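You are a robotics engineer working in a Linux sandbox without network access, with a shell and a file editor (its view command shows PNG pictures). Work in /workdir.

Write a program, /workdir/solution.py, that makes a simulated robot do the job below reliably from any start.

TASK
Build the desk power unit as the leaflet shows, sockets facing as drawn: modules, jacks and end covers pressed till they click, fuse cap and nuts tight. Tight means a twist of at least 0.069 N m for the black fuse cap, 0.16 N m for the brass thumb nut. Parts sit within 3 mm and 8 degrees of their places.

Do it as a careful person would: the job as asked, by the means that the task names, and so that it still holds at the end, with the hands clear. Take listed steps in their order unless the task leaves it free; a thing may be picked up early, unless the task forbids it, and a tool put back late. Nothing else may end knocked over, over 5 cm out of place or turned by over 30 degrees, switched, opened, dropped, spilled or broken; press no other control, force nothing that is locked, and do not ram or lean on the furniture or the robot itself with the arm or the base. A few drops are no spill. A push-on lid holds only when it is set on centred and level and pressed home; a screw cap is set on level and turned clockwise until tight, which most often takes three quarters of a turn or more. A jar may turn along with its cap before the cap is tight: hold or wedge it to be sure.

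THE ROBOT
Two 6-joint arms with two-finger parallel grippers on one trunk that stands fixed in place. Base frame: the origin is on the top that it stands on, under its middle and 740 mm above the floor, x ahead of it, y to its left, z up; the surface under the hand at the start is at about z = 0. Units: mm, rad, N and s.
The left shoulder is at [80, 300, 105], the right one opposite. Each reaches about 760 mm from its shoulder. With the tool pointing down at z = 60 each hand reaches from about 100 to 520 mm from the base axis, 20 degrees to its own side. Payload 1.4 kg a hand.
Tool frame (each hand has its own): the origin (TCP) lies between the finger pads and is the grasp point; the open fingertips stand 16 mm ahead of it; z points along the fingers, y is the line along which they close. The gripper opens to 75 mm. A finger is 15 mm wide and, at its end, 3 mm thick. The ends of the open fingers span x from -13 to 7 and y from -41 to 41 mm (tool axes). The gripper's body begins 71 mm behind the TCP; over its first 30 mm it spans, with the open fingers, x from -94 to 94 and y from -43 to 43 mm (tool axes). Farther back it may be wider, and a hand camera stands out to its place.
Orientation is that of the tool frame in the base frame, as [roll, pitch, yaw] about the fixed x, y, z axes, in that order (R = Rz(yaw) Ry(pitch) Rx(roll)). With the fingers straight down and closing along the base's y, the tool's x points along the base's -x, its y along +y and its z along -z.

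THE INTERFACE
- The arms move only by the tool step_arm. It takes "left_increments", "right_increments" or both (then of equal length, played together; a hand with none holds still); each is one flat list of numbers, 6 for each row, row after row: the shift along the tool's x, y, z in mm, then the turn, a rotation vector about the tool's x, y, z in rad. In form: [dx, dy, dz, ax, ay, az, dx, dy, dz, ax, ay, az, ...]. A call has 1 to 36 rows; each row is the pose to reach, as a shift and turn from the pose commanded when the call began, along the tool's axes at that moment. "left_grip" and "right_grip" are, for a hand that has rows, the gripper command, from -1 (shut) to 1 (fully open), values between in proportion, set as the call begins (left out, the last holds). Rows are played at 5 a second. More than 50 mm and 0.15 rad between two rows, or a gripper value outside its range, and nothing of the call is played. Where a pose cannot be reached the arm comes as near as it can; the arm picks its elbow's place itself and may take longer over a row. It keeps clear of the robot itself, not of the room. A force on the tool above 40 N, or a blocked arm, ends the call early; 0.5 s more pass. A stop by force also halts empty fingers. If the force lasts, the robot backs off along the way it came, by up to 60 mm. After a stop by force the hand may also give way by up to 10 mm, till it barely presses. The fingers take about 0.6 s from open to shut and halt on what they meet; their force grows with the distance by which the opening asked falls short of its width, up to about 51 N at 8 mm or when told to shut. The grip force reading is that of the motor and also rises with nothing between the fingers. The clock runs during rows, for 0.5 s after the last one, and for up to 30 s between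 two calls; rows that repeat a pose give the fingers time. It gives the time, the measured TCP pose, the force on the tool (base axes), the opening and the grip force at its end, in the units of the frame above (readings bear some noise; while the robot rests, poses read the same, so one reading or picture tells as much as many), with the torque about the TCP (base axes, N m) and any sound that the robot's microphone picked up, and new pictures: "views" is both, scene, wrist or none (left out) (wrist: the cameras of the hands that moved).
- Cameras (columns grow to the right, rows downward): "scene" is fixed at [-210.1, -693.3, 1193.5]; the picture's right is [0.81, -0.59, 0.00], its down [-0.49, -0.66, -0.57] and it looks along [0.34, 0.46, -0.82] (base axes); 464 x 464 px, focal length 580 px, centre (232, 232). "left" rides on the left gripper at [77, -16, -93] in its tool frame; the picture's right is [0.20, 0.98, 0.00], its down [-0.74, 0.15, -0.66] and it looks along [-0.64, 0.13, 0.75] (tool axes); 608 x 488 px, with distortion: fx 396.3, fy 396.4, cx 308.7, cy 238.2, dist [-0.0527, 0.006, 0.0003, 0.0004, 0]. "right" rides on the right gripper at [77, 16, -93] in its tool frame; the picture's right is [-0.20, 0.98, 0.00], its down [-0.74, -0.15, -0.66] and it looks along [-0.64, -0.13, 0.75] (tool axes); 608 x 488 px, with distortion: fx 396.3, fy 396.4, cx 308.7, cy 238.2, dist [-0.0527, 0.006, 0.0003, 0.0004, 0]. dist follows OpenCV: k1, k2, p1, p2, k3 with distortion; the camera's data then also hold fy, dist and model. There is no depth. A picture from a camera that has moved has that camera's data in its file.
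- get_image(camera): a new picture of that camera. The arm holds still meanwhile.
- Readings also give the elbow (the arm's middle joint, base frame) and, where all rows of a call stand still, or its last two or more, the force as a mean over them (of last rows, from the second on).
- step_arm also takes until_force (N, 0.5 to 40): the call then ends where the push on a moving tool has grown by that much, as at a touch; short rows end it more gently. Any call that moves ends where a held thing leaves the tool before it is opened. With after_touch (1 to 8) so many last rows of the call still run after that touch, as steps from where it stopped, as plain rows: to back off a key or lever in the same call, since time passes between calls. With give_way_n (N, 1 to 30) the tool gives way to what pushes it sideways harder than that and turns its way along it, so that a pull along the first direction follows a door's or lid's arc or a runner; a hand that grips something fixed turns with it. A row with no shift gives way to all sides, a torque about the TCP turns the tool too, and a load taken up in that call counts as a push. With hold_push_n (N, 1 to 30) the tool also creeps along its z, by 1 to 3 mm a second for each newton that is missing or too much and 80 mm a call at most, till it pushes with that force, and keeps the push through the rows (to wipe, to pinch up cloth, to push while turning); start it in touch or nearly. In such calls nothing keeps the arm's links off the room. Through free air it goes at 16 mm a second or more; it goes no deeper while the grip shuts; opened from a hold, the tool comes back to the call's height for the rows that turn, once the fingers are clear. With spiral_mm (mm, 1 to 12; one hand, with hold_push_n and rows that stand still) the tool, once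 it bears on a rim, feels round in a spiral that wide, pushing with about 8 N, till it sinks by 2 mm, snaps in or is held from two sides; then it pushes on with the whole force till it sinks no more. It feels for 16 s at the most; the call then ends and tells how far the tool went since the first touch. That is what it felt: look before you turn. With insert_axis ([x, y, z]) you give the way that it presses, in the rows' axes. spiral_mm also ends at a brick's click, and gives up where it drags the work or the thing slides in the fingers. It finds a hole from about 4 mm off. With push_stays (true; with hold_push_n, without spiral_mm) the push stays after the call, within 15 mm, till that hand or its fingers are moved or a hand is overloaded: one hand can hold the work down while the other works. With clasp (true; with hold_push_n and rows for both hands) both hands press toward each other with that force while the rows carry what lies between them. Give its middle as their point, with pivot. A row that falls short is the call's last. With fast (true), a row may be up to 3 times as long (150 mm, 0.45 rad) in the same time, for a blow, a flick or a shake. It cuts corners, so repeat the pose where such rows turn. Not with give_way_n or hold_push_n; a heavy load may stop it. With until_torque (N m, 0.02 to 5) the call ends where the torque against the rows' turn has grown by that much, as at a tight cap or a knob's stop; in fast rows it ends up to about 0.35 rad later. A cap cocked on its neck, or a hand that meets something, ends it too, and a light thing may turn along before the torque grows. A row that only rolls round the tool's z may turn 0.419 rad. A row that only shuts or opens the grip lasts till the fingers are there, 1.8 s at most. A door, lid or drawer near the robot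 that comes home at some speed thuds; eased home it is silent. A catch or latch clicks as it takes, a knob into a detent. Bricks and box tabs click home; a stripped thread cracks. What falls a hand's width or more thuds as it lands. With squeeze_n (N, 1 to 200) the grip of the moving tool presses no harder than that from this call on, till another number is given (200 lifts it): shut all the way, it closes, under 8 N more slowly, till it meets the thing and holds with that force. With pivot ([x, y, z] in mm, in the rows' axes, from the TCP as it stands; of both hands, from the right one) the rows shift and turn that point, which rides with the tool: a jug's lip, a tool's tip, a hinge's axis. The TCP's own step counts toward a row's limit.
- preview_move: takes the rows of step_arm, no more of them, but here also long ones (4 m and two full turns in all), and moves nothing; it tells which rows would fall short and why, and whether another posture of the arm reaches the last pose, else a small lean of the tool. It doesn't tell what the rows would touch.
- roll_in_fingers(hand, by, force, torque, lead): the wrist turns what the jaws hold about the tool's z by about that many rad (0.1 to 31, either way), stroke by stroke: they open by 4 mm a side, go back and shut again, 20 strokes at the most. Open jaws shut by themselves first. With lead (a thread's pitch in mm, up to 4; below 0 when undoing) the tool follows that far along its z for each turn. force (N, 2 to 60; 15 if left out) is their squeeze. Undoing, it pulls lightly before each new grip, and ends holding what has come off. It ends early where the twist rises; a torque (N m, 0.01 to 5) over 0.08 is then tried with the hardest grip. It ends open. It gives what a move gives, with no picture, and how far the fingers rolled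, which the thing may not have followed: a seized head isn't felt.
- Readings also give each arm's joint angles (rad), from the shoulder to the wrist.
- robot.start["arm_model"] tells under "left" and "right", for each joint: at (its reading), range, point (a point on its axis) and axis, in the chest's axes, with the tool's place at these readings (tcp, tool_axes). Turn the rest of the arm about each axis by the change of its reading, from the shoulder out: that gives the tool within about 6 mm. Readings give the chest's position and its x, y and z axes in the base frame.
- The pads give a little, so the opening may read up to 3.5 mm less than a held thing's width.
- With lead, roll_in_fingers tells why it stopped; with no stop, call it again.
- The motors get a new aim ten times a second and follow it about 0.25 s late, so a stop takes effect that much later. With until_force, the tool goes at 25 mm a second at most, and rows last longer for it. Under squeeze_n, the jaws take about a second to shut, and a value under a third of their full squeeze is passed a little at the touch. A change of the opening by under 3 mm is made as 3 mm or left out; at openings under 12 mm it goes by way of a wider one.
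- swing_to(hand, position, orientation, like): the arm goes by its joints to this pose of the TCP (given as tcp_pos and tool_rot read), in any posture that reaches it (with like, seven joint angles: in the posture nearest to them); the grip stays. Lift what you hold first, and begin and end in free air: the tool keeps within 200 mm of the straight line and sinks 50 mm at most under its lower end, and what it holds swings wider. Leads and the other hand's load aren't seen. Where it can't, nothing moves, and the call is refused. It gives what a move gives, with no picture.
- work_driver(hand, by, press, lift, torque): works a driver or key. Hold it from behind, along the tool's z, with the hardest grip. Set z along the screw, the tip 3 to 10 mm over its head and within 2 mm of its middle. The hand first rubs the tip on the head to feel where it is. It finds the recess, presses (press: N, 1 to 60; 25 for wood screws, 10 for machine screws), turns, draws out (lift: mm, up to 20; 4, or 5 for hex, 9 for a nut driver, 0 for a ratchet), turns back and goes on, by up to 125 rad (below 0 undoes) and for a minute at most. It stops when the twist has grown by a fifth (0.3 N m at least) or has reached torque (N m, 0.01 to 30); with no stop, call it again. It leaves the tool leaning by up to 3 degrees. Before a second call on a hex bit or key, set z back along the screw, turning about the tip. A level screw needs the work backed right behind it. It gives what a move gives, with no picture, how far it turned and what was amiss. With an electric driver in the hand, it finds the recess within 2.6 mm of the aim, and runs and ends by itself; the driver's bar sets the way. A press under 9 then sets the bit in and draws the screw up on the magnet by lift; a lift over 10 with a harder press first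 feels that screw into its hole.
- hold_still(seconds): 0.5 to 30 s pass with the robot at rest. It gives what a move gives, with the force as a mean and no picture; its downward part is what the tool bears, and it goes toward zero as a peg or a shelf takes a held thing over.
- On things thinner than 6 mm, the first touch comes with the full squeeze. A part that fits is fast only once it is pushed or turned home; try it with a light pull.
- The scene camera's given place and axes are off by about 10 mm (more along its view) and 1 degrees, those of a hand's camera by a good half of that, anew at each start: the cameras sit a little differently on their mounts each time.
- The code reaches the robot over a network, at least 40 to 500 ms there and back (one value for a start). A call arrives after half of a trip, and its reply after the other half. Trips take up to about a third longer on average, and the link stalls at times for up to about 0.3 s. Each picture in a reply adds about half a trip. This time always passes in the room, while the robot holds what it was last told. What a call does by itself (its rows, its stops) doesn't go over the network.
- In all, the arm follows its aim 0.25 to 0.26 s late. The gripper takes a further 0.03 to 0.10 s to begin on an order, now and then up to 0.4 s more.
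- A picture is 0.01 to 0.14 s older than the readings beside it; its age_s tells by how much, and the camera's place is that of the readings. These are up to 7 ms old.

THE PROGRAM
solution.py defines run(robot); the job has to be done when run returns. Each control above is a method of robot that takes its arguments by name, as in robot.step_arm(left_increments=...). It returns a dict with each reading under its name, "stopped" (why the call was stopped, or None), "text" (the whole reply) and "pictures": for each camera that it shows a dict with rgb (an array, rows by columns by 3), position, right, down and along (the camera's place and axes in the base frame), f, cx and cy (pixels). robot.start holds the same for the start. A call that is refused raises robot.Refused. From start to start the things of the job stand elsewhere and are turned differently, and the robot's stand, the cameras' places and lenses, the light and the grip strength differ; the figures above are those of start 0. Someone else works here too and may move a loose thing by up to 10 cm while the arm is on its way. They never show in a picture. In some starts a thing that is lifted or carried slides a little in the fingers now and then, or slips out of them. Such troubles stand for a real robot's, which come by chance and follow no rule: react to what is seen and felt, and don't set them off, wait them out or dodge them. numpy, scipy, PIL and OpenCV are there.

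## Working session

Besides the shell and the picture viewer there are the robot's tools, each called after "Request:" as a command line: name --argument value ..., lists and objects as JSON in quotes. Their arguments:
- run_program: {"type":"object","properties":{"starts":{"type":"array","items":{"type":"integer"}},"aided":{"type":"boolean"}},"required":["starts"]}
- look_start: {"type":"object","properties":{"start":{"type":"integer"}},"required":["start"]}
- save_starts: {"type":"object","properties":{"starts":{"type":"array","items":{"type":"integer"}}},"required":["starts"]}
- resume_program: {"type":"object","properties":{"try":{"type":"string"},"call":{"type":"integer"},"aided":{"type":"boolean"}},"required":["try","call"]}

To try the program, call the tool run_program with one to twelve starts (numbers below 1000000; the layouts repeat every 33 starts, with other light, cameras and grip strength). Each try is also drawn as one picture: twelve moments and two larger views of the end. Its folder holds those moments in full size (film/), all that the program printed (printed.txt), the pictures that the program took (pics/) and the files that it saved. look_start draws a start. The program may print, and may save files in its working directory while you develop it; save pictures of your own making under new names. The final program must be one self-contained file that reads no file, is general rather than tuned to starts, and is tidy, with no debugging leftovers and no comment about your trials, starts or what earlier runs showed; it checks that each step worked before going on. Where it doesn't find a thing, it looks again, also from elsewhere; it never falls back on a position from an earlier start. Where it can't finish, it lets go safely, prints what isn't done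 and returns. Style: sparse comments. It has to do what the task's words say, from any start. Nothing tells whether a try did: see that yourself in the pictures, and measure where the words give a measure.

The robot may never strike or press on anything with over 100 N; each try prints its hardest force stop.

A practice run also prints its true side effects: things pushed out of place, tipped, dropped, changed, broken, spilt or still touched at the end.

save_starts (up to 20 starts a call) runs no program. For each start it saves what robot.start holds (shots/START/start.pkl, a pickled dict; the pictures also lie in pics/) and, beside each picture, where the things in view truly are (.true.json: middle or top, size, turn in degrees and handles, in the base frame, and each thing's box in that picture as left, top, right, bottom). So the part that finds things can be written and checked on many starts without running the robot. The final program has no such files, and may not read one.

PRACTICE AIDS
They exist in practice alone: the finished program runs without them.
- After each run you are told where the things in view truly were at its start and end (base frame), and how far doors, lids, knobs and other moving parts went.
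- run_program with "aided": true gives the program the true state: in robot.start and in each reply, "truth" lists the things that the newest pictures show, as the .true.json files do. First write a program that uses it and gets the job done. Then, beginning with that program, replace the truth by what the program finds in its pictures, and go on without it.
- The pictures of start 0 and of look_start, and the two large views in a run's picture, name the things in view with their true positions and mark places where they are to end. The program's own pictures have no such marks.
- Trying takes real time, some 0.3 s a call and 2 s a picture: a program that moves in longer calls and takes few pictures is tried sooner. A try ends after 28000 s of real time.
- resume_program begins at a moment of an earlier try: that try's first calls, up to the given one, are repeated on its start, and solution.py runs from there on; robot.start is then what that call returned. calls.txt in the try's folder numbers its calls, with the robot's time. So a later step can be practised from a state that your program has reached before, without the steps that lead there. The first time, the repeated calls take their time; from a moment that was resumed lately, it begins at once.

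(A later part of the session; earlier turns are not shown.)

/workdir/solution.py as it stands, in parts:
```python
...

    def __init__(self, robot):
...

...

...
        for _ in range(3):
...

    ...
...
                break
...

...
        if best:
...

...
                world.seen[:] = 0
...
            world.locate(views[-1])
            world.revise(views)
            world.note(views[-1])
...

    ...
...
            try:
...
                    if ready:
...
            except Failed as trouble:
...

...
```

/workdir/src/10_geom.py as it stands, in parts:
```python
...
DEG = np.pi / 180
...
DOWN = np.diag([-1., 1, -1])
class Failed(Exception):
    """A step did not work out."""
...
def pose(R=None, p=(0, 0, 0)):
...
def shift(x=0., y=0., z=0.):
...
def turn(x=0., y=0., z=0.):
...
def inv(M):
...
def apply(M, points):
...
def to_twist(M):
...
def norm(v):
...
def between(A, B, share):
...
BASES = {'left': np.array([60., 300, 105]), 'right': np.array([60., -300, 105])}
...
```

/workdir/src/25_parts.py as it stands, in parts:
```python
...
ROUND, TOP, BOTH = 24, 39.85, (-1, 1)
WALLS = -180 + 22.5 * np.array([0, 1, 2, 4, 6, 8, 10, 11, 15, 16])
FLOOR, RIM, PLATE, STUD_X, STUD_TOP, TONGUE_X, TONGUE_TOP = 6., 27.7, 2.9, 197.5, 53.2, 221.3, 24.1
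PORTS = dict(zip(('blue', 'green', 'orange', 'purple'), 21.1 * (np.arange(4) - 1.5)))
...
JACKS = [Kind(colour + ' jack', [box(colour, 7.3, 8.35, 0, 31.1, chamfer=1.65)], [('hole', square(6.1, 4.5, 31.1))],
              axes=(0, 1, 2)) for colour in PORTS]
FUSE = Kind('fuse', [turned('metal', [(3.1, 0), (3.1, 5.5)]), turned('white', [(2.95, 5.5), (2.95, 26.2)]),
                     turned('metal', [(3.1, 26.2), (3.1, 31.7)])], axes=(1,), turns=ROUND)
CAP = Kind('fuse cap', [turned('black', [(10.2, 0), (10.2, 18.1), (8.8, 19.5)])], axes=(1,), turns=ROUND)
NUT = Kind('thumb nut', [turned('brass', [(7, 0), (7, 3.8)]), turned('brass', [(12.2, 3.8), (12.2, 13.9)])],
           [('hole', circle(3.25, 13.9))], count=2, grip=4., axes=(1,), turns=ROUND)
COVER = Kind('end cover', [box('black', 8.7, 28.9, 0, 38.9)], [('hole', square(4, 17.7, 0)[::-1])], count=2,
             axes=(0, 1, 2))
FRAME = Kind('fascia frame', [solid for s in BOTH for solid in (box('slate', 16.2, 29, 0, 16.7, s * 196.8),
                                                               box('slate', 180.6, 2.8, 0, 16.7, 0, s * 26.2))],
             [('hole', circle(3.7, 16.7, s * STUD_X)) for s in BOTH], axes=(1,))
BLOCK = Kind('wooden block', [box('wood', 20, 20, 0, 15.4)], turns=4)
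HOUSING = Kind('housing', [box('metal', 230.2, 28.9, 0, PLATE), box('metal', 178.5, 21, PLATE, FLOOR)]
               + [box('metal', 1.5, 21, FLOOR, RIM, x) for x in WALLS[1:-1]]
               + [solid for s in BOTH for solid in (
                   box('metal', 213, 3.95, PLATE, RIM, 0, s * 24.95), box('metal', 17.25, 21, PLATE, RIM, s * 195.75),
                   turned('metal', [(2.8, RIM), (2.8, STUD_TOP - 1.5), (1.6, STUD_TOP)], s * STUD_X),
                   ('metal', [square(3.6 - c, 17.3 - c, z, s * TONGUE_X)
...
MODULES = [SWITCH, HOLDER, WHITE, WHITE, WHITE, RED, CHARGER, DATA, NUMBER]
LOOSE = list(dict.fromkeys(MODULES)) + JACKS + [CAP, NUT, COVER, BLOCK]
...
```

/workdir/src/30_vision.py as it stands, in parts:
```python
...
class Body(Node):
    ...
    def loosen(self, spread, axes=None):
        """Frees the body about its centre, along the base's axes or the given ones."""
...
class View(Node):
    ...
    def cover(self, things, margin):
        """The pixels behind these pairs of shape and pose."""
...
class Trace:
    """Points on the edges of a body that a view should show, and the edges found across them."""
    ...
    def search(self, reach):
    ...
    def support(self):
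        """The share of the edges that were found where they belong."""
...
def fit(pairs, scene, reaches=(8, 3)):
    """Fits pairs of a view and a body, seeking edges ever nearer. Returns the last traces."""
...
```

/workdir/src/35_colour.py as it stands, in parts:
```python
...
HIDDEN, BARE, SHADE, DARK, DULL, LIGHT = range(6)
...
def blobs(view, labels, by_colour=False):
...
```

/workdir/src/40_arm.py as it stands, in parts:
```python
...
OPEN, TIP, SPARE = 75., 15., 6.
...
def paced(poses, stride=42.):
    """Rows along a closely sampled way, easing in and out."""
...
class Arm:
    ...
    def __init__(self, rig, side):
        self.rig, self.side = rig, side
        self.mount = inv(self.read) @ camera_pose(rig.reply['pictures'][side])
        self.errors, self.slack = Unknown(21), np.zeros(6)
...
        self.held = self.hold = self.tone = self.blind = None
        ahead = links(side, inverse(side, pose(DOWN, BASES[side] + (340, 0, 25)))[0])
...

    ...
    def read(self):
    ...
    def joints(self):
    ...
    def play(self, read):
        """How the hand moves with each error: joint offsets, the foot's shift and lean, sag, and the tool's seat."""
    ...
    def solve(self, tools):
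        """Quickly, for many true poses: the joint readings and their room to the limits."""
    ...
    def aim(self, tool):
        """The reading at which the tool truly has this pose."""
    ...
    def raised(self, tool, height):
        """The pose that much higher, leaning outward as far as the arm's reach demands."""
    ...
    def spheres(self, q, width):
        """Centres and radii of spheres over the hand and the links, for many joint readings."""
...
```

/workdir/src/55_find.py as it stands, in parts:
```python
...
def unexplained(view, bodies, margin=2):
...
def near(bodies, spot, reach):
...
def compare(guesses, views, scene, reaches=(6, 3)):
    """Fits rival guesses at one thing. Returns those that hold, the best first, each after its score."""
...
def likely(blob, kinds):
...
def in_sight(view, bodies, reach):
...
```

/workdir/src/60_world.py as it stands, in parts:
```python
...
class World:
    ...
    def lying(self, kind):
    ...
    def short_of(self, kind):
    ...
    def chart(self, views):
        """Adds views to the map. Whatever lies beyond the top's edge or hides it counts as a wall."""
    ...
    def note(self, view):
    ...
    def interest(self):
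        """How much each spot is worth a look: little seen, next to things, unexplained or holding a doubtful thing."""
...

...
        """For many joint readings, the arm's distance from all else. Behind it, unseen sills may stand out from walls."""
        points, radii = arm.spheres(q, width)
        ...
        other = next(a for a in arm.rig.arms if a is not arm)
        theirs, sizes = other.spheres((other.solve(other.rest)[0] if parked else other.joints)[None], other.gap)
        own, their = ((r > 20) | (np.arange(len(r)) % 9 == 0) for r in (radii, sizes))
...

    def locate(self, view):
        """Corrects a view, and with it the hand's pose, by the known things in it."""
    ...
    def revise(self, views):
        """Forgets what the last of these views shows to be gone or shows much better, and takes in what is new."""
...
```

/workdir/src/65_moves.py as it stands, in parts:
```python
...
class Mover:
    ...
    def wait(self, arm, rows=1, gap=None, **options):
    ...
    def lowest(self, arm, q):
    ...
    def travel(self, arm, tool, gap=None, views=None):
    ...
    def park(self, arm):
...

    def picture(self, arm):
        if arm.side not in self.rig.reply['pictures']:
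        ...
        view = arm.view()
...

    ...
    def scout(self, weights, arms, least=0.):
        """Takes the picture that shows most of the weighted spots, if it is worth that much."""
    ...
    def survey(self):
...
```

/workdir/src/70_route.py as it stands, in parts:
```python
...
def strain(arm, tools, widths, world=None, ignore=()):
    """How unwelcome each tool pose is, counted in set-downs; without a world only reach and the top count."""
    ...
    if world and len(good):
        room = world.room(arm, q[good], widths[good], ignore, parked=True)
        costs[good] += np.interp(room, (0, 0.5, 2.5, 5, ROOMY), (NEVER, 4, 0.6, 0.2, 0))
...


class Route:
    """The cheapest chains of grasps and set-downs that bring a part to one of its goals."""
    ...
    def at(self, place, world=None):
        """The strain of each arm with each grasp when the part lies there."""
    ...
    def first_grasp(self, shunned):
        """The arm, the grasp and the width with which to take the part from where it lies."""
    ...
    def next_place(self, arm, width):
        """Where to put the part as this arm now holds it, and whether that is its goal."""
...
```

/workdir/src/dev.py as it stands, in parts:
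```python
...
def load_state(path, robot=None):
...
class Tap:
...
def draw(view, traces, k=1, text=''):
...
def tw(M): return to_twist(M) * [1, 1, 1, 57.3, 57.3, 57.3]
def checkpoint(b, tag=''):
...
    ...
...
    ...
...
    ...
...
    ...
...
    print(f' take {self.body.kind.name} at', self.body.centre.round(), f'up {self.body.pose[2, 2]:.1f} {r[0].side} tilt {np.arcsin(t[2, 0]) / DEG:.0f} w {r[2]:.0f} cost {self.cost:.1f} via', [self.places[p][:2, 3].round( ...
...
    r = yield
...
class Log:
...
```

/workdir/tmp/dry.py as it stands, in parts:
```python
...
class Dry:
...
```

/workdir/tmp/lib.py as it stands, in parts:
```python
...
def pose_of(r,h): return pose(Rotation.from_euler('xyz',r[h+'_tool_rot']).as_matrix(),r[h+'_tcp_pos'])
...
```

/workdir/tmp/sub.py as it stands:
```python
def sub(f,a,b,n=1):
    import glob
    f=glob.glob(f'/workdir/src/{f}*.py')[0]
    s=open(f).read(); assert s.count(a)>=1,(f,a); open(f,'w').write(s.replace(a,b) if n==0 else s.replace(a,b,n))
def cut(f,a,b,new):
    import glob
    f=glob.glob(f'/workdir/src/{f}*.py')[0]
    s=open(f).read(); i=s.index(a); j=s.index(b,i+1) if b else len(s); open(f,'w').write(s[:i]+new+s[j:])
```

```bash
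cd /workdir && cat > src/75_hands.py <<'E'
# ---------------------------------------------------------------- taking and putting down

IN_FINGERS = np.array([3, 0.5, 3, 0.015, 0.1, 0.015])


def apart(A, B, lever=30.):
    return norm(to_twist(inv(A) @ B) * (1, 1, 1, lever, lever, lever))


class Handler(Mover):
    """Finds parts, takes them and puts them down till a hand holds them as they are needed."""

    def __init__(self, robot):
        super().__init__(robot)
        self.width = self.speed = 0.

    def glide(self, arm, *tools, stride=14., **options):
        """Goes straight through these true poses."""
        way = [arm.aim(between(a, b, share)) for a, b in itertools.pairwise((arm.tool, *tools)) for share in (0.5, 1)]
        rows = paced([arm.read] + way, stride)
        self.play(arm, rows + rows[-1:], **options)

    def settle(self, arm, tool, within=0.6):
        for _ in range(3):
            if apart(arm.tool, tool, arm.held.shape.radius if arm.held else 30) > within:
                self.glide(arm, tool)
        if apart(arm.tool, tool) > 3.5:
            raise Failed(f'the {arm.side} hand does not get to its place')

    def rise(self, arm, height, **options):
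        self.glide(arm, arm.raised(arm.tool, min(height, 12)), arm.raised(arm.tool, height), **options)

    def make_way(self, arm):
        for other in self.rig.arms:
            if other is not arm:
                self.park(other)

    def look(self, arm):
        view = self.picture(arm)
        if arm.held:
            self.see_load(arm, view)
        self.world.locate(view)
        return view

    def see_load(self, arm, view):
        """Finds how the held part sits in the fingers, and hides it from the rest of the fitting."""
        body, tool, tries = arm.held, arm.tool, []
        if not -4.5 < arm.gap - self.width < 3.5:
            raise Failed(f'the {body.kind.name} is not in the fingers as it should be')
        for x, z in (0, 0), (0, 5), (0, -5), (5, 0), (-5, 0):
            body.place(tool @ shift(x, 0, z) @ arm.hold)
            body.loosen(IN_FINGERS, tool[:3, :3])
            traces = fit([(view, body)], self.world.bodies, (18, 9, 4))
            tries.append((sum(t.support() for t in traces), inv(tool) @ body.pose))
            if tries[-1][0] > 0.8:
                break
        support, arm.hold = max(tries, key=lambda pair: pair[0])
        body.place(tool @ arm.hold)
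        body.score = support
        if support < 0.4:
            raise Failed(f'the {body.kind.name} has shifted in the fingers')
        view.hand.append((body.shape, inv(view.pose) @ body.pose))
        view.labels[view.cover([(body.shape, body.pose)], 5)] = HIDDEN

    def inspect(self, body, view):
        """Takes a close look at a lying part. Returns whether it is what and where it was believed to be."""
        world, before, centre = self.world, body.pose, body.centre
        scene = [b for b in near(world.bodies, centre, 150) if b is not body]
        guesses = [body]
        if body.kind in LOOSE:
            guesses += [Body(body.kind, shift(*centre) @ spin @ shift(*-centre) @ before) for spin in spins(4)[1:]]
            guesses += [guess for blob in blobs(view, unexplained(view, scene))
                        if blob.alone > 0.7 and norm(blob.spot - centre) < 30 for guess in likely(blob, LOOSE)]
        rivals = compare(guesses, [view], scene, (12, 6, 3))
        best = max(rivals, key=lambda pair: pair[0] + 0.04 * (pair[1] is body))[1] if rivals else None
        world.loose.remove(body)
        if best:
            best.merit, best.score = 1., rivals[0][0]
            world.loose.append(best)
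        return best is body and apart(before, body.pose) < 8

    def find(self, kind):
        world, views = self.world, []
        for attempt in range(20):
            if kind is FUSE and not attempt and not world.lying(FUSE):
                world.loose.append(Body(FUSE, self.find(BLOCK).pose @ shift(z=5.2)))
            if world.lying(kind):
                return sorted(world.lying(kind), key=lambda b: -b.score)[0]
            if attempt % 10 == 0:
                world.seen[:] = 0
            views.append(self.scout(world.interest(), self.rig.arms))
            world.locate(views[-1])
            world.revise(views)
            world.note(views[-1])
        raise Failed(f'the {kind.name} is nowhere to be seen')

    def take(self, arm, body, grasp, width):
        self.make_way(arm)
        self.travel(arm, arm.raised(body.pose @ grasp, 42), width + 2 * SPARE, 'wrist')
        view = self.look(arm)
        if not self.inspect(body, view):
            self.world.revise([view])
            return False
        tool = body.pose @ grasp
        self.glide(arm, arm.raised(tool, 12), tool, stride=10)
        self.settle(arm, tool, 1.2)
        self.wait(arm, 5, 0, squeeze_n=15 if body.kind is FUSE else 30)
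        self.world.loose.remove(body)
        hold = inv(arm.tool) @ body.pose
        arm.held, arm.hold, self.width = body, shift(y=-apply(hold, grasp[:3, 3])[1]) @ hold, width
        self.rise(arm, 45, views='wrist')
        self.see_load(arm, self.picture(arm))
        return True

    def let_go(self, arm):
        body, arm.held = arm.held, None
        body.place(arm.tool @ arm.hold)
        self.wait(arm, 2, self.width + 2 * SPARE)
        return body

    def put(self, arm, place):
        self.travel(arm, arm.raised(place @ inv(arm.hold), 25), views='wrist')
        self.look(arm)
        tool = place @ inv(arm.hold)
        self.glide(arm, arm.raised(tool, 12), shift(z=0.3) @ tool, stride=7)
        self.settle(arm, tool, 1.2)
        body = self.let_go(arm)
        body.place(shift(*(body.centre - apply(place, body.shape.centre))[:2]) @ place)
        self.world.loose.append(body)
        self.rise(arm, 45)

    def fetch(self, kind, goals, lean):
        """Returns the arm that holds the part ready for one of the goals, and that goal."""
        shunned, body = [], None
        for _ in range(14):
            body = body if body in self.world.loose else self.find(kind)
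            route = Route(self.world, self.rig.arms, body, goals, lean)
            arm, grasp, width = route.first_grasp(shunned)
            tool = body.pose @ grasp
            try:
                if self.take(arm, body, grasp, width):
                    place, ready = route.next_place(arm, width)
                    if ready:
                        return arm, place
                    self.put(arm, place)
            except Failed as trouble:
                print('trying again:', trouble)
                shunned.append((arm, tool))
                self.recover(arm)
        raise Failed(f'the {kind.name} could not be taken as it is needed')

    def recover(self, arm):
        if arm.held:
            if arm.gap > 3:
                self.glide(arm, shift(z=2 - self.lowest(arm, arm.joints[None])[0]) @ arm.tool)
            self.let_go(arm)
        self.rise(arm, 45)


E
cat > src/80_job.py <<'E'
# ---------------------------------------------------------------- the job

class Step:
    """One part's place in the housing's frame, how far above it the part enters, and how it is made fast."""

    def __init__(self, kind, x, z, entry, finish=None, lean=20.):
        self.kind, self.seat, self.entry, self.finish, self.lean = kind, shift(x, 0, z), entry, finish, lean * DEG


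BAYS = (WALLS[:-1] + WALLS[1:]) / 2
STEPS = ([Step(kind, x, FLOOR, RIM - FLOOR, 'press') for kind, x in zip(MODULES, BAYS)]
         + [Step(kind, BAYS[7] + x, FLOOR + TOP - 18, 18, 'press') for kind, x in zip(JACKS, PORTS.values())]
         + [Step(FUSE, BAYS[1], 52 - 20, 20), Step(CAP, BAYS[1], FLOOR + TOP, 6.2, 'screw', 8),
            Step(FRAME, 0, RIM, STUD_TOP - RIM, lean=25)]
         + [Step(NUT, s * STUD_X, RIM + 16.7, 8.8, 'screw', 8) for s in BOTH]
         + [Step(COVER, s * TONGUE_X, PLATE, TONGUE_TOP - PLATE, 'press') for s in BOTH])


class Builder(Handler):
    def seat(self, step):
        return self.world.built[0].pose @ step.seat

    def set_in(self, step):
        kind, half = step.kind, step.entry / 2
        arm, goal = self.fetch(kind, shift(z=half) @ self.seat(step) @ kind.twins[::1 + kind.round], step.lean)
        goal = shift(z=-half) @ goal

        def tool(height):
            return shift(z=height) @ goal @ inv(arm.hold)

        self.travel(arm, arm.raised(tool(step.entry), 14), views='wrist')
        self.look(arm)
        for _ in range(3):
            self.glide(arm, tool(step.entry + 3), stride=6, views='wrist')
            self.look(arm)
            if apart(arm.tool, tool(step.entry + 3), kind.shape.radius) < 1.5:
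                break
        heights = np.arange(0, half + 1)
        room = self.world.room(arm, arm.solve(np.array([tool(h) for h in heights]))[0], self.width, [arm.held])
        self.glide(arm, tool(step.entry + 1), tool(step.entry - 5), stride=2, views='wrist')
        self.look(arm)
        self.glide(arm, tool(heights[np.argmax(np.minimum(room, 1.5))]), stride=3, views='wrist')
        self.look(arm)
        self.world.built.append(self.let_go(arm))
        self.rise(arm, 30, views='wrist')
        return arm, self.world.built[-1]

    def height(self, arm, body, step):
        """How far a built-in part stands above its seat, by sight."""
        view = self.picture(arm)
        self.world.built.remove(body)
        view.hand.append((body.shape, inv(view.pose) @ body.pose))
        self.world.locate(view)
        view.hand.pop()
        self.world.built.append(body)
        tries, seat = [], pose(body.pose[:3, :3], self.seat(step)[:3, 3])
        for z in np.arange(-8, step.entry + 3, 3):
            body.place(shift(z=z) @ seat)
            body.loosen((0.3, 0.3, 3, 0.02, 0.02, 0.02))
            traces = fit([(view, body)], self.world.bodies, (6, 3))
            tries.append((sum(t.support() for t in traces), body.pose))
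        body.score, at = max(tries, key=lambda pair: pair[0])
        body.place(at)
        return at[2, 3] - seat[2, 3]

    def press(self, arm, body, step):
        top = min(body.shape.high[2], TOP)
        gap = 10 if body.kind in JACKS else 33
        tools = np.array([shift(z=body.pose[2, 3] - self.seat(step)[2, 3] + top) @ self.seat(step) @ spin @ pose(DOWN) @ turn(y=lean) @ shift(z=-TIP - 3)
                          for spin in spins(2) for lean in np.arange(-20, 21, 5) * DEG])
        tool = tools[np.argmin(strain(arm, tools, gap) + 10 * (1 + tools[:, 2, 2]))]
        self.travel(arm, shift(z=10) @ tool, gap) if apart(arm.tool, tool, 60) > 50 else self.wait(arm, 2, gap)
        self.glide(arm, shift(z=6) @ tool, tool)
        self.wait(arm, 14, hold_push_n=28)
        self.glide(arm, arm.raised(tool, 20), views='wrist')
        return self.height(arm, body, step)


E
cat >> src/dev.py <<'E'
def _wrap(cls, name, after):
    f = getattr(cls, name)
    def g(self, *a, **k):
        pre = after(self, *a, **k); next(pre)
        r = f(self, *a, **k)
        try: pre.send(r)
        except StopIteration: pass
        return r
    setattr(cls, name, g)
def _n(arm): return arm.rig.robot.n
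def snap(view, bodies, tag):
    if not isinstance(view.arm.rig.robot, Tap) and not os.environ.get('SNAP'): return
    hand = view.hand; view.hand = [h for h in hand if not any(h[0] is b.shape for b in bodies)]
    T = [t for t in (Trace(view, b, bodies) for b in in_sight(view, bodies, 400)) if len(t.edge) > 3]
    for t in T: t.search(3)
    view.hand = hand
    cv2.imwrite(os.environ.get('SNAP', '') + f'v{_n(view.arm):03d}.jpg', draw(view, T, text=f'{_n(view.arm)} {tag}'), [1, 88])
def _look(self, arm):
    yield_ = yield
    print(f'  {_n(arm)} look {arm.side[0]} slack', arm.slack * [1, 1, 1, 57, 57, 57])
    snap(yield_, self.world.bodies + [arm.held] * bool(arm.held), 'look')
def _load(self, arm, view):
    h = arm.hold; yield
    c = shift(*arm.held.shape.centre); d = tw(arm.hold @ inv(h)); d[:3] = (arm.hold @ c - h @ c)[:3, 3]
    print(f'  {_n(arm)} load gap {arm.gap - self.width:.1f} sup {arm.held.score:.2f} moved', d)
    snap(view, self.world.bodies + [arm.held], 'load')
def _glide(self, arm, *tools, **k):
    yield
    r = self.rig.reply
    print(f'  {_n(arm)} glide', arm.tool[:3, 3].round(1), 'miss', (arm.tool - tools[-1])[:3, 3].round(1), tw(arm.tool @ inv(tools[-1]))[3:].round(1), 'F', r[arm.side + '_wrist_force'])
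def _wait(self, arm, *a, **k):
    t = arm.tool; yield
    r = self.rig.reply
    print(f'  {_n(arm)} wait', a, k, 'moved', (arm.tool - t)[:3, 3].round(1), 'gap', arm.gap, r[arm.side + '_gripper_force'], 'F', r[arm.side + '_wrist_force'])
def _inspect(self, body, view):
    p = body.pose; r = yield
    print(f'  {_n(view.arm)} inspect {body.kind.name}', r, tw(inv(p) @ body.pose), self.world.loose[-1].kind.name, round(self.world.loose[-1].score, 2))
def _first(self, shunned):
    r = yield; t = self.body.pose @ r[1]
    print(f' take {self.body.kind.name} at', self.body.centre.round(), f'up {self.body.pose[2, 2]:.1f} {r[0].side} tilt {np.arcsin(t[2, 0]) / DEG:.0f} w {r[2]:.0f} cost {self.cost:.1f} via', [self.places[p][:2, 3].round().tolist() for p in self.chain])
def _put(self, arm, place):
    print(' put', place[:3, 3].round(), f'up {place[2, 2]:.1f} tilt {np.arcsin((place @ inv(arm.hold))[2, 0]) / DEG:.0f}'); yield
def _height(self, arm, body, step):
    r = yield
    print(f'  {_n(arm)} HEIGHT {body.kind.name}', np.round(r, 1), 'sup', round(body.score, 2), (inv(self.seat(step)) @ body.pose)[:3, 3].round(1), 'slack', arm.slack * [1, 1, 1, 57, 57, 57])
    v = self.picture(arm); snap(v, self.world.bodies, 'height')
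if not os.environ.get('QUIET'):
    for c, n, f in ((Handler, 'look', _look), (Handler, 'see_load', _load), (Handler, 'glide', _glide), (Mover, 'wait', _wait), (Handler, 'inspect', _inspect),
                    (Route, 'first_grasp', _first), (Handler, 'put', _put), (Builder, 'height', _height)): _wrap(c, n, f)
class Log:
    def __enter__(s): s.out = sys.stdout; sys.stdout = open('trace.txt', 'w', buffering=1)
    def __exit__(s, *e):
        if e[0]: traceback.print_exc(file=sys.stdout); print(repr(e[1]), file=s.out)
        sys.stdout = s.out; return True
E
cat > src/x4.py <<'E'


def run(robot):
    with Log():
        b = Builder(Tap(robot))
        views = b.survey()
        print('views', len(views), [(k.name, b.world.short_of(k)) for k in LOOSE + [FRAME, HOUSING] if b.world.short_of(k)])
        del views
        checkpoint(b)
        for i in (1, 2, 7, 9):
            step = STEPS[i]
            arm, body = b.set_in(step)
            b.height(arm, body, step)
            b.press(arm, body, step)
            checkpoint(b, step.kind.name)
E
python - <<'E'
exec(open('/workdir/tmp/sub.py').read())
# planning assumes the other arm parked
sub('60',"def room(self, arm, q, width, ignore=()):","def room(self, arm, q, width, ignore=(), parked=False):")
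sub('60',"other.spheres(other.joints[None], other.gap)","other.spheres((other.solve(other.rest)[0] if parked else other.joints)[None], other.gap)")
sub('70',"widths[good], ignore)","widths[good], ignore, parked=True)")
sub('40',"        self.held = self.hold =","        self.rest = pose(DOWN, BASES[side] + (200, 0, 15))\n        self.held = self.hold =")
cut('65',"        tool = pose(DOWN, BASES[arm.side] + (200","    def picture","""        if norm((arm.tool - arm.rest)[:3, 3]) > 30:
            self.travel(arm, arm.rest)

""")
E
./mk x4; cat > tmp/dry2.py <<'E'
__name__='x'
exec(open('tmp/dry.py').read())
m=load_state(glob.glob('runs/009_start5/ck_*')[0]);m.__class__=Builder;m.world.chart([])
for a in m.rig.arms:a.rest=pose(DOWN,BASES[a.side]+(200,0,15));a.errors.value*=0;a.slack*=0;a.tone=np.float32((.16,-.085))
import copy
D=Dry(5,[]);m.rig.robot=D;m.rig.reply=D.start
for a in m.rig.arms:a.mount=D.mount[a.side]
f=D.step_arm
def g(**k):
    r0=D.r;v=k.pop('views',None);r=f(**k)
    if v:
        D.B=m.world.bodies+[Body(a.held.kind,pose_of(r,a.side)@a.hold) for a in m.rig.arms if a.held];D.r=r0;D.n-=1;r=f(views=v,**k)
    for h in BASES:
        if k.get(h+'_grip')==-1:r[h+'_finger_gap']=r0[h+'_finger_gap']-13
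    return r
D.step_arm=g
for i in (1,9):
    step=STEPS[i];arm,body=m.set_in(step);m.height(arm,body,step);m.press(arm,body,step)
E
python tmp/dry2.py 2>&1 | tail -70
```

```text
Traceback (most recent call last):
  File "/workdir/tmp/dry2.py", line 18, in <module>
    step=STEPS[i];arm,body=m.set_in(step);m.height(arm,body,step);m.press(arm,body,step)
                           ~~~~~~~~^^^^^^
  File "/workdir/src/80_job.py", line 25, in set_in
    arm, goal = self.fetch(kind, shift(z=half) @ self.seat(step) @ kind.twins[::1 + kind.round], step.lean)
                ~~~~~~~~~~^^^^^^^^^^^^^^^^^^^^^^^^^^^^^^^^^^^^^^^^^^^^^^^^^^^^^^^^^^^^^^^^^^^^^^^^^^^^^^^^^
  File "/workdir/src/75_hands.py", line 136, in fetch
    body = body if body in self.world.loose else self.find(kind)
                                                 ~~~~~~~~~^^^^^^
  File "/workdir/src/75_hands.py", line 88, in find
    return sorted(world.lying(kind), key=lambda b: -b.score)[0]
           ~~~~~~^^^^^^^^^^^^^^^^^^^^^^^^^^^^^^^^^^^^^^^^^^^
  File "/workdir/src/75_hands.py", line 88, in <lambda>
    return sorted(world.lying(kind), key=lambda b: -b.score)[0]
                                                    ^^^^^^^
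AttributeError: 'Body' object has no attribute 'score'
```

```bash
cd /workdir && sed -i 's/^import copy/for b in m.world.bodies:b.score=0/' tmp/dry2.py && python tmp/dry2.py 2>&1 | tail -90 | cut -c1-170
```

```text
 take fuse module at [254. 328.  23.] up 1.0 left tilt 0 w 21 cost 0.0 via []
  2 look l slack [-0.01  0.04  0.    0.03 -0.    0.01]
  2 inspect fuse module True [-0. -0.  0.  0.  0.  0.] fuse module 1.15
  3 glide [254.5 327.8  38.3] miss [ 0.  0. -0.] [0. 0. 0.] F [-0.2, -1.0, 0.5]
  4 wait (5, 0) {'squeeze_n': 30} moved [0. 0. 0.] gap 20.299999999999997 0.0 F [-0.2, -1.0, 0.5]
  5 glide [254.5 327.8  83.3] miss [-0. -0. -0.] [-0.  0.  0.] F [-0.2, -1.0, 0.5]
  5 load gap -1.0 sup 0.93 moved [ 0.03 -0.   -0.06 -0.   -0.01 -0.18]
  6 load gap -1.0 sup 0.93 moved [ 0.06  0.01 -0.09 -0.04  0.01 -0.24]
  6 look l slack [ 0.01 -0.02  0.02  0.    0.   -0.03]
  7 glide [283.9 144.   68.9] miss [ 0. -0. -0.] [-0. -0. -0.] F [-0.2, -1.0, 0.5]
  7 load gap -1.0 sup 0.93 moved [ 0.04  0.01 -0.06 -0.05 -0.   -0.22]
  7 look l slack [-0.01  0.01  0.02  0.01  0.01 -0.  ]
  8 glide [283.9 144.   60.8] miss [ 0. -0.  0.] [-0. -0.  0.] F [-0.2, -1.0, 0.5]
  8 load gap -1.0 sup 0.93 moved [ 0.14  0.01 -0.15 -0.09  0.1  -0.33]
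  8 look l slack [-0.    0.02  0.01  0.01  0.02 -0.  ]
  9 glide [284. 144.  45.] miss [-0.  0. -0.] [-0.  0. -0.] F [-0.2, -1.0, 0.5]
  9 load gap -1.0 sup 0.98 moved [ 0.12  0.11 -0.13 -0.41  0.08 -0.47]
  9 look l slack [-0.01  0.04 -0.02  0.02  0.02  0.01]
  10 wait (2, np.float64(33.3)) {} moved [0. 0. 0.] gap 33.3 0.0 F [-0.2, -1.0, 0.5]
  11 glide [284. 144.  75.] miss [ 0.  0. -0.] [0. 0. 0.] F [-0.2, -1.0, 0.5]
  11 HEIGHT fuse module 1.2 sup 0.98 [-0.4 -0.2  1.2] slack [-0.01 -0.    0.02  0.01  0.01 -0.  ]
  13 glide [283.8 144.   65.1] miss [-0. -0. -0.] [ 0. -0.  0.] F [-0.2, -1.0, 0.5]
  14 wait (14,) {'hold_push_n': 28} moved [0. 0. 0.] gap 33.0 0.0 F [-0.2, -1.0, 0.5]
  15 glide [283.8 144.   85.1] miss [ 0.  0. -0.] [ 0. -0. -0.] F [-0.2, -1.0, 0.5]
  15 HEIGHT fuse module 1.0 sup 0.97 [-0.2 -0.1  1. ] slack [ 0.04  0.03  0.06  0.   -0.04  0.04]
 take blue jack at [ 231. -308.    7.] up 0.0 right tilt -7 w 17 cost 2.7 via [[200.0, -516.0], [200.0, -500.0]]
  17 look r slack [-0.17 -0.25  0.37 -0.26  0.08  0.02]
  17 inspect blue jack True [ 0.  0.  0. -0.  0.  0.] blue jack 1.22
  18 glide [ 231.5 -305.7   20.1] miss [0. 0. 0.] [-0. -0.  0.] F [-0.5, -0.5, 0.2]
  19 wait (5, 0) {'squeeze_n': 30} moved [-0.  0.  0.] gap 15.7 0.1 F [-0.5, -0.5, 0.2]
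  20 glide [ 231.5 -305.7   65.1] miss [-0.  0. -0.] [-0. -0. -0.] F [-0.5, -0.5, 0.2]
  20 load gap -1.0 sup 0.91 moved [ 0.07  0.01 -0.1  -0.01 -0.03  0.15]
 put [ 200. -516.    7.] up 0.0 tilt -7
  21 load gap -1.0 sup 0.91 moved [ 0.07  0.01 -0.1   0.08 -0.03  0.14]
  21 look r slack [0. 0. 0. 0. 0. 0.]
  22 glide [ 200.  -497.7   20.2] miss [-0.  0. -0.] [ 0.  0. -0.] F [-0.5, -0.5, 0.2]
  23 wait (2, np.float64(28.7)) {} moved [0. 0. 0.] gap 28.7 0.1 F [-0.5, -0.5, 0.2]
  24 glide [ 200.  -497.7   65.2] miss [-0.  0. -0.] [ 0. -0.  0.] F [-0.5, -0.5, 0.2]
 take blue jack at [ 200. -500.    7.] up 0.0 right tilt -45 w 17 cost 1.4 via [[200.0, -500.0]]
  25 look r slack [-0.   -0.07  0.13 -0.05 -0.05  0.04]
  25 inspect blue jack True [ 0.  0.  0.  0.  0. -0.] blue jack 1.21
  26 glide [ 200.  -488.7   17.8] miss [ 0. -0.  0.] [-0. -0. -0.] F [-0.5, -0.5, 0.2]
  27 wait (5, 0) {'squeeze_n': 30} moved [0. 0. 0.] gap 15.7 0.1 F [-0.5, -0.5, 0.2]
  28 glide [ 200.  -488.7   62.8] miss [-0. -0. -0.] [ 0.  0. -0.] F [-0.5, -0.5, 0.2]
  28 load gap -1.0 sup 0.97 moved [ 0.07  0.01 -0.08 -0.01  0.02  0.09]
 put [ 200. -500.    0.] up 1.0 tilt 45
  29 load gap -1.0 sup 0.98 moved [ 0.04 -0.01 -0.04  0.    0.02  0.12]
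  29 look r slack [-0.05 -0.17  0.24 -0.01 -0.01 -0.01]
  30 glide [ 189.5 -500.    27. ] miss [ 0.  0. -0.] [0. 0. 0.] F [-0.5, -0.5, 0.2]
  31 wait (2, np.float64(28.7)) {} moved [-0.  0.  0.] gap 28.7 0.1 F [-0.5, -0.5, 0.2]
  32 glide [ 189.5 -500.    72. ] miss [-0. -0.  0.] [-0. -0.  0.] F [-0.5, -0.5, 0.2]
 take blue jack at [ 200. -500.   16.] up 1.0 right tilt 0 w 17 cost 0.0 via []
  33 look r slack [-0.18  0.01  0.21 -0.04  0.01 -0.  ]
  33 inspect blue jack True [ 0.   -0.    0.    0.    0.   -0.01] blue jack 1.38
  34 glide [ 200.  -499.9   24.1] miss [ 0. -0.  0.] [-0. -0.  0.] F [-0.5, -0.5, 0.2]
  35 wait (5, 0) {'squeeze_n': 30} moved [-0.  0.  0.] gap 15.7 0.1 F [-0.5, -0.5, 0.2]
  36 glide [ 200.  -499.9   69.1] miss [ 0. -0.  0.] [-0.  0. -0.] F [-0.5, -0.5, 0.2]
  36 load gap -1.0 sup 0.99 moved [ 0.11  0.04 -0.15 -0.07 -0.12  0.04]
  37 load gap -1.0 sup 0.99 moved [ 0.11  0.04 -0.14 -0.07 -0.08  0.03]
  37 look r slack [-0.07 -0.    0.03  0.    0.02 -0.03]
  38 glide [283.6 -82.9  72.6] miss [ 0.  0. -0.] [ 0.  0. -0.] F [-0.5, -0.5, 0.2]
  38 load gap -1.0 sup 0.99 moved [ 0.08  0.04 -0.11 -0.1  -0.07  0.02]
  38 look r slack [-0.05 -0.02  0.04 -0.01 -0.   -0.02]
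  39 glide [283.7 -82.8  64.5] miss [ 0. -0. -0.] [0. 0. 0.] F [-0.5, -0.5, 0.2]
  39 load gap -1.0 sup 0.99 moved [ 0.05  0.04 -0.06 -0.13 -0.02 -0.02]
  39 look r slack [-0.06 -0.01  0.04  0.01  0.01  0.01]
  40 glide [283.7 -82.8  51.5] miss [0. 0. 0.] [ 0. -0.  0.] F [-0.5, -0.5, 0.2]
  40 load gap -1.0 sup 0.99 moved [ 0.07  0.05 -0.1  -0.13 -0.08  0.02]
  40 look r slack [-0.02 -0.01  0.03  0.   -0.01 -0.  ]
  41 wait (2, np.float64(28.7)) {} moved [-0. -0. -0.] gap 28.7 0.1 F [-0.5, -0.5, 0.2]
  42 glide [283.7 -82.8  81.5] miss [ 0. -0. -0.] [0. 0. 0.] F [-0.5, -0.5, 0.2]
  42 HEIGHT blue jack 0.1 sup 0.97 [ 0.  -0.1  0.1] slack [-0.08  0.    0.    0.01  0.03 -0.02]
  43 wait (2, 10) {} moved [0. 0. 0.] gap 9.999999999999998 0.1 F [-0.5, -0.5, 0.2]
  44 glide [283.6 -83.1  77. ] miss [ 0. -0. -0.] [-0.  0.  0.] F [-0.5, -0.5, 0.2]
  45 wait (14,) {'hold_push_n': 28} moved [0. 0. 0.] gap 9.999999999999998 0.1 F [-0.5, -0.5, 0.2]
  46 glide [283.6 -83.1  97. ] miss [ 0. -0.  0.] [-0.  0.  0.] F [-0.5, -0.5, 0.2]
  46 HEIGHT blue jack 0.2 sup 0.98 [ 0.1 -0.1  0.2] slack [-0.02 -0.01  0.02  0.   -0.01 -0.  ]
```

Request:
run_program --starts '[5,11,0]'

```text
start 5: the program ran to its end; ended at 299 s after 98 calls; force stops 1, the hardest at 50 N; side effects: pu carrier is still touched; pu blue jack is still touched; picture: runs/010_start5/film.png
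truly, at the start (base frame, mm): cartridge fuse middle [526.0, -274.0, 21.0], turned -106.0 degrees; fascia frame middle [454.0, 1.0, 9.0], turned 87.0 degrees; black switch module middle [194.0, 253.0, 22.0], turned -81.0 degrees; yellow fuse module middle [254.0, 328.0, 23.0], turned -78.0 degrees; white socket module middle [382.0, 270.0, 20.0], turned -71.0 degrees; white socket module middle [273.0, 424.0, 20.0], turned -79.0 degrees; red socket module middle [502.0, 274.0, 20.0], turned 21.0 degrees; grey charger module middle [324.0, 511.0, 11.0], turned -9.0 degrees; black data module middle [173.0, -107.0, 20.0], turned -66.0 degrees; blue number module middle [298.0, -288.0, 11.0], turned 155.0 degrees; blue data jack middle [232.0, -308.0, 7.0], turned -94.0 degrees; green data jack middle [383.0, -359.0, 7.0], turned -8.0 degrees; black fuse cap middle [279.0, -378.0, 10.0], turned -142.0 degrees; brass thumb nut middle [355.0, -55.0, 7.0], turned 110.0 degrees; black end cover middle [356.0, 413.0, 9.0], turned 180.0 degrees; brass thumb nut middle [520.0, -389.0, 7.0], turned -144.0 degrees
truly, at the end (base frame, mm): fascia frame middle [454.0, 1.0, 9.0], turned 87.0 degrees; black switch module middle [194.0, 253.0, 22.0], turned -81.0 degrees; yellow fuse module middle [284.0, 144.0, 29.0], turned -91.0 degrees; white socket module middle [200.0, 469.0, 20.0], turned -84.0 degrees; white socket module middle [284.0, 110.0, 26.0], turned -90.0 degrees; white socket module middle [273.0, 424.0, 20.0], turned -79.0 degrees; red socket module middle [502.0, 274.0, 20.0], turned 21.0 degrees; grey charger module middle [324.0, 511.0, 11.0], turned -9.0 degrees; black data module middle [284.0, -115.0, 26.0], turned -90.0 degrees; blue number module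 middle [298.0, -288.0, 11.0], turned 155.0 degrees; blue data jack middle [126.0, -57.0, 52.0], turned -31.0 degrees; green data jack middle [383.0, -359.0, 7.0], turned -8.0 degrees; orange data jack middle [223.0, -255.0, 7.0], turned 101.0 degrees; purple data jack middle [360.0, -167.0, 7.0], turned 38.0 degrees; black fuse cap middle [279.0, -378.0, 10.0], turned -142.0 degrees; brass thumb nut middle [355.0, -55.0, 7.0], turned 110.0 degrees
Failed('the right arm was stopped: stopped in row 5 (right hand): the force on the tool passed its limit at 50 N (the readings are from after the stop); the commanded pose is now the measured one')

start 11: the program ran to its end; ended at 349 s after 116 calls; force stops 0; side effects: none; picture: runs/010_start11/film.png
truly, at the start (base frame, mm): cartridge fuse middle [423.0, -176.0, 21.0], turned -93.0 degrees; fascia frame middle [379.0, 162.0, 9.0], turned -88.0 degrees; black switch module middle [182.0, 231.0, 11.0], turned -127.0 degrees; yellow fuse module middle [245.0, 518.0, 23.0], turned -102.0 degrees; white socket module middle [188.0, 445.0, 20.0], turned -125.0 degrees; white socket module middle [371.0, 426.0, 20.0], turned -74.0 degrees; white socket module middle [298.0, 433.0, 20.0], turned -89.0 degrees; red socket module middle [555.0, 457.0, 20.0], turned 127.0 degrees; grey charger module middle [334.0, 549.0, 11.0], turned -65.0 degrees; black data module middle [209.0, -192.0, 20.0], turned -52.0 degrees; blue number module middle [302.0, -279.0, 11.0], turned -104.0 degrees; blue data jack middle [70.0, 91.0, 7.0], turned -47.0 degrees; green data jack middle [476.0, -202.0, 7.0], turned -179.0 degrees; orange data jack middle [464.0, 37.0, 7.0], turned -38.0 degrees; purple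 data jack middle [513.0, -145.0, 7.0], turned -148.0 degrees; black fuse cap middle [404.0, -245.0, 10.0], turned 79.0 degrees
truly, at the end (base frame, mm): cartridge fuse middle [423.0, -176.0, 21.0], turned -93.0 degrees; fascia frame middle [379.0, 162.0, 9.0], turned -88.0 degrees; black switch module middle [182.0, 231.0, 11.0], turned -127.0 degrees; yellow fuse module middle [284.0, 294.0, 29.0], turned -91.0 degrees; white socket module middle [188.0, 445.0, 20.0], turned -125.0 degrees; white socket module middle [284.0, 261.0, 26.0], turned -90.0 degrees; red socket module middle [555.0, 457.0, 20.0], turned 127.0 degrees; black data module middle [284.0, 36.0, 28.0], turned -90.0 degrees; blue number module middle [302.0, -279.0, 11.0], turned -104.0 degrees; blue data jack middle [286.0, 46.0, 55.0], turned -90.0 degrees; green data jack middle [476.0, -202.0, 7.0], turned -179.0 degrees; orange data jack middle [464.0, 37.0, 7.0], turned -38.0 degrees; purple data jack middle [513.0, -145.0, 7.0], turned -148.0 degrees; brass thumb nut middle [396.0, -93.0, 7.0], turned 125.0 degrees; brass thumb nut middle [139.0, -295.0, 7.0], turned 48.0 degrees; black end cover middle [487.0, 539.0, 9.0], turned -173.0 degrees

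start 0: the program ran to its end; ended at 194 s after 53 calls; force stops 0; side effects: pu holder is still touched; picture: runs/010_start0/film.png
truly, at the start (base frame, mm): cartridge fuse middle [472.0, -238.0, 21.0], turned -91.0 degrees; fascia frame middle [376.0, 0.0, 9.0], turned -91.0 degrees; black switch module middle [479.0, 264.0, 11.0], turned -90.0 degrees; white socket module middle [253.0, 318.0, 20.0], turned -103.0 degrees; white socket module middle [358.0, 303.0, 20.0], turned -104.0 degrees; white socket module middle [345.0, 383.0, 20.0], turned -95.0 degrees; red socket module middle [474.0, 52.0, 20.0], turned -62.0 degrees; grey charger module middle [289.0, 504.0, 11.0], turned 1.0 degrees; black data module middle [315.0, -392.0, 20.0], turned -72.0 degrees; blue number module middle [624.0, -284.0, 11.0], turned 178.0 degrees; blue data jack middle [291.0, -300.0, 7.0], turned -26.0 degrees; green data jack middle [236.0, -412.0, 7.0], turned 172.0 degrees; orange data jack middle [419.0, -474.0, 7.0], turned 120.0 degrees; purple data jack middle [387.0, -279.0, 7.0], turned 28.0 degrees; black fuse cap middle [476.0, -430.0, 10.0], turned -59.0 degrees; brass thumb nut middle [546.0, -319.0, 7.0], turned -98.0 degrees
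truly, at the end (base frame, mm): cartridge fuse middle [472.0, -238.0, 21.0], turned -91.0 degrees; fascia frame middle [376.0, 0.0, 9.0], turned -91.0 degrees; black switch module middle [479.0, 264.0, 11.0], turned -90.0 degrees; yellow fuse module middle [63.0, 497.0, 111.0], turned -163.0 degrees; white socket module middle [253.0, 318.0, 20.0], turned -103.0 degrees; white socket module middle [358.0, 303.0, 20.0], turned -104.0 degrees; white socket module middle [345.0, 383.0, 20.0], turned -95.0 degrees; red socket module middle [474.0, 52.0, 20.0], turned -62.0 degrees; grey charger module middle [289.0, 504.0, 11.0], turned 1.0 degrees; black data module middle [315.0, -392.0, 20.0], turned -72.0 degrees; blue number module middle [624.0, -284.0, 11.0], turned 178.0 degrees; blue data jack middle [291.0, -300.0, 7.0], turned -26.0 degrees; green data jack middle [236.0, -412.0, 7.0], turned 172.0 degrees; orange data jack middle [419.0, -474.0, 7.0], turned 120.0 degrees; purple data jack middle [387.0, -279.0, 7.0], turned 28.0 degrees; black fuse cap middle [476.0, -430.0, 10.0], turned -59.0 degrees
Failed('the left arm was stopped: stopped in row 6 (left hand): the arm was blocked (forearm on something outside); the commanded pose is now the measured one')
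```

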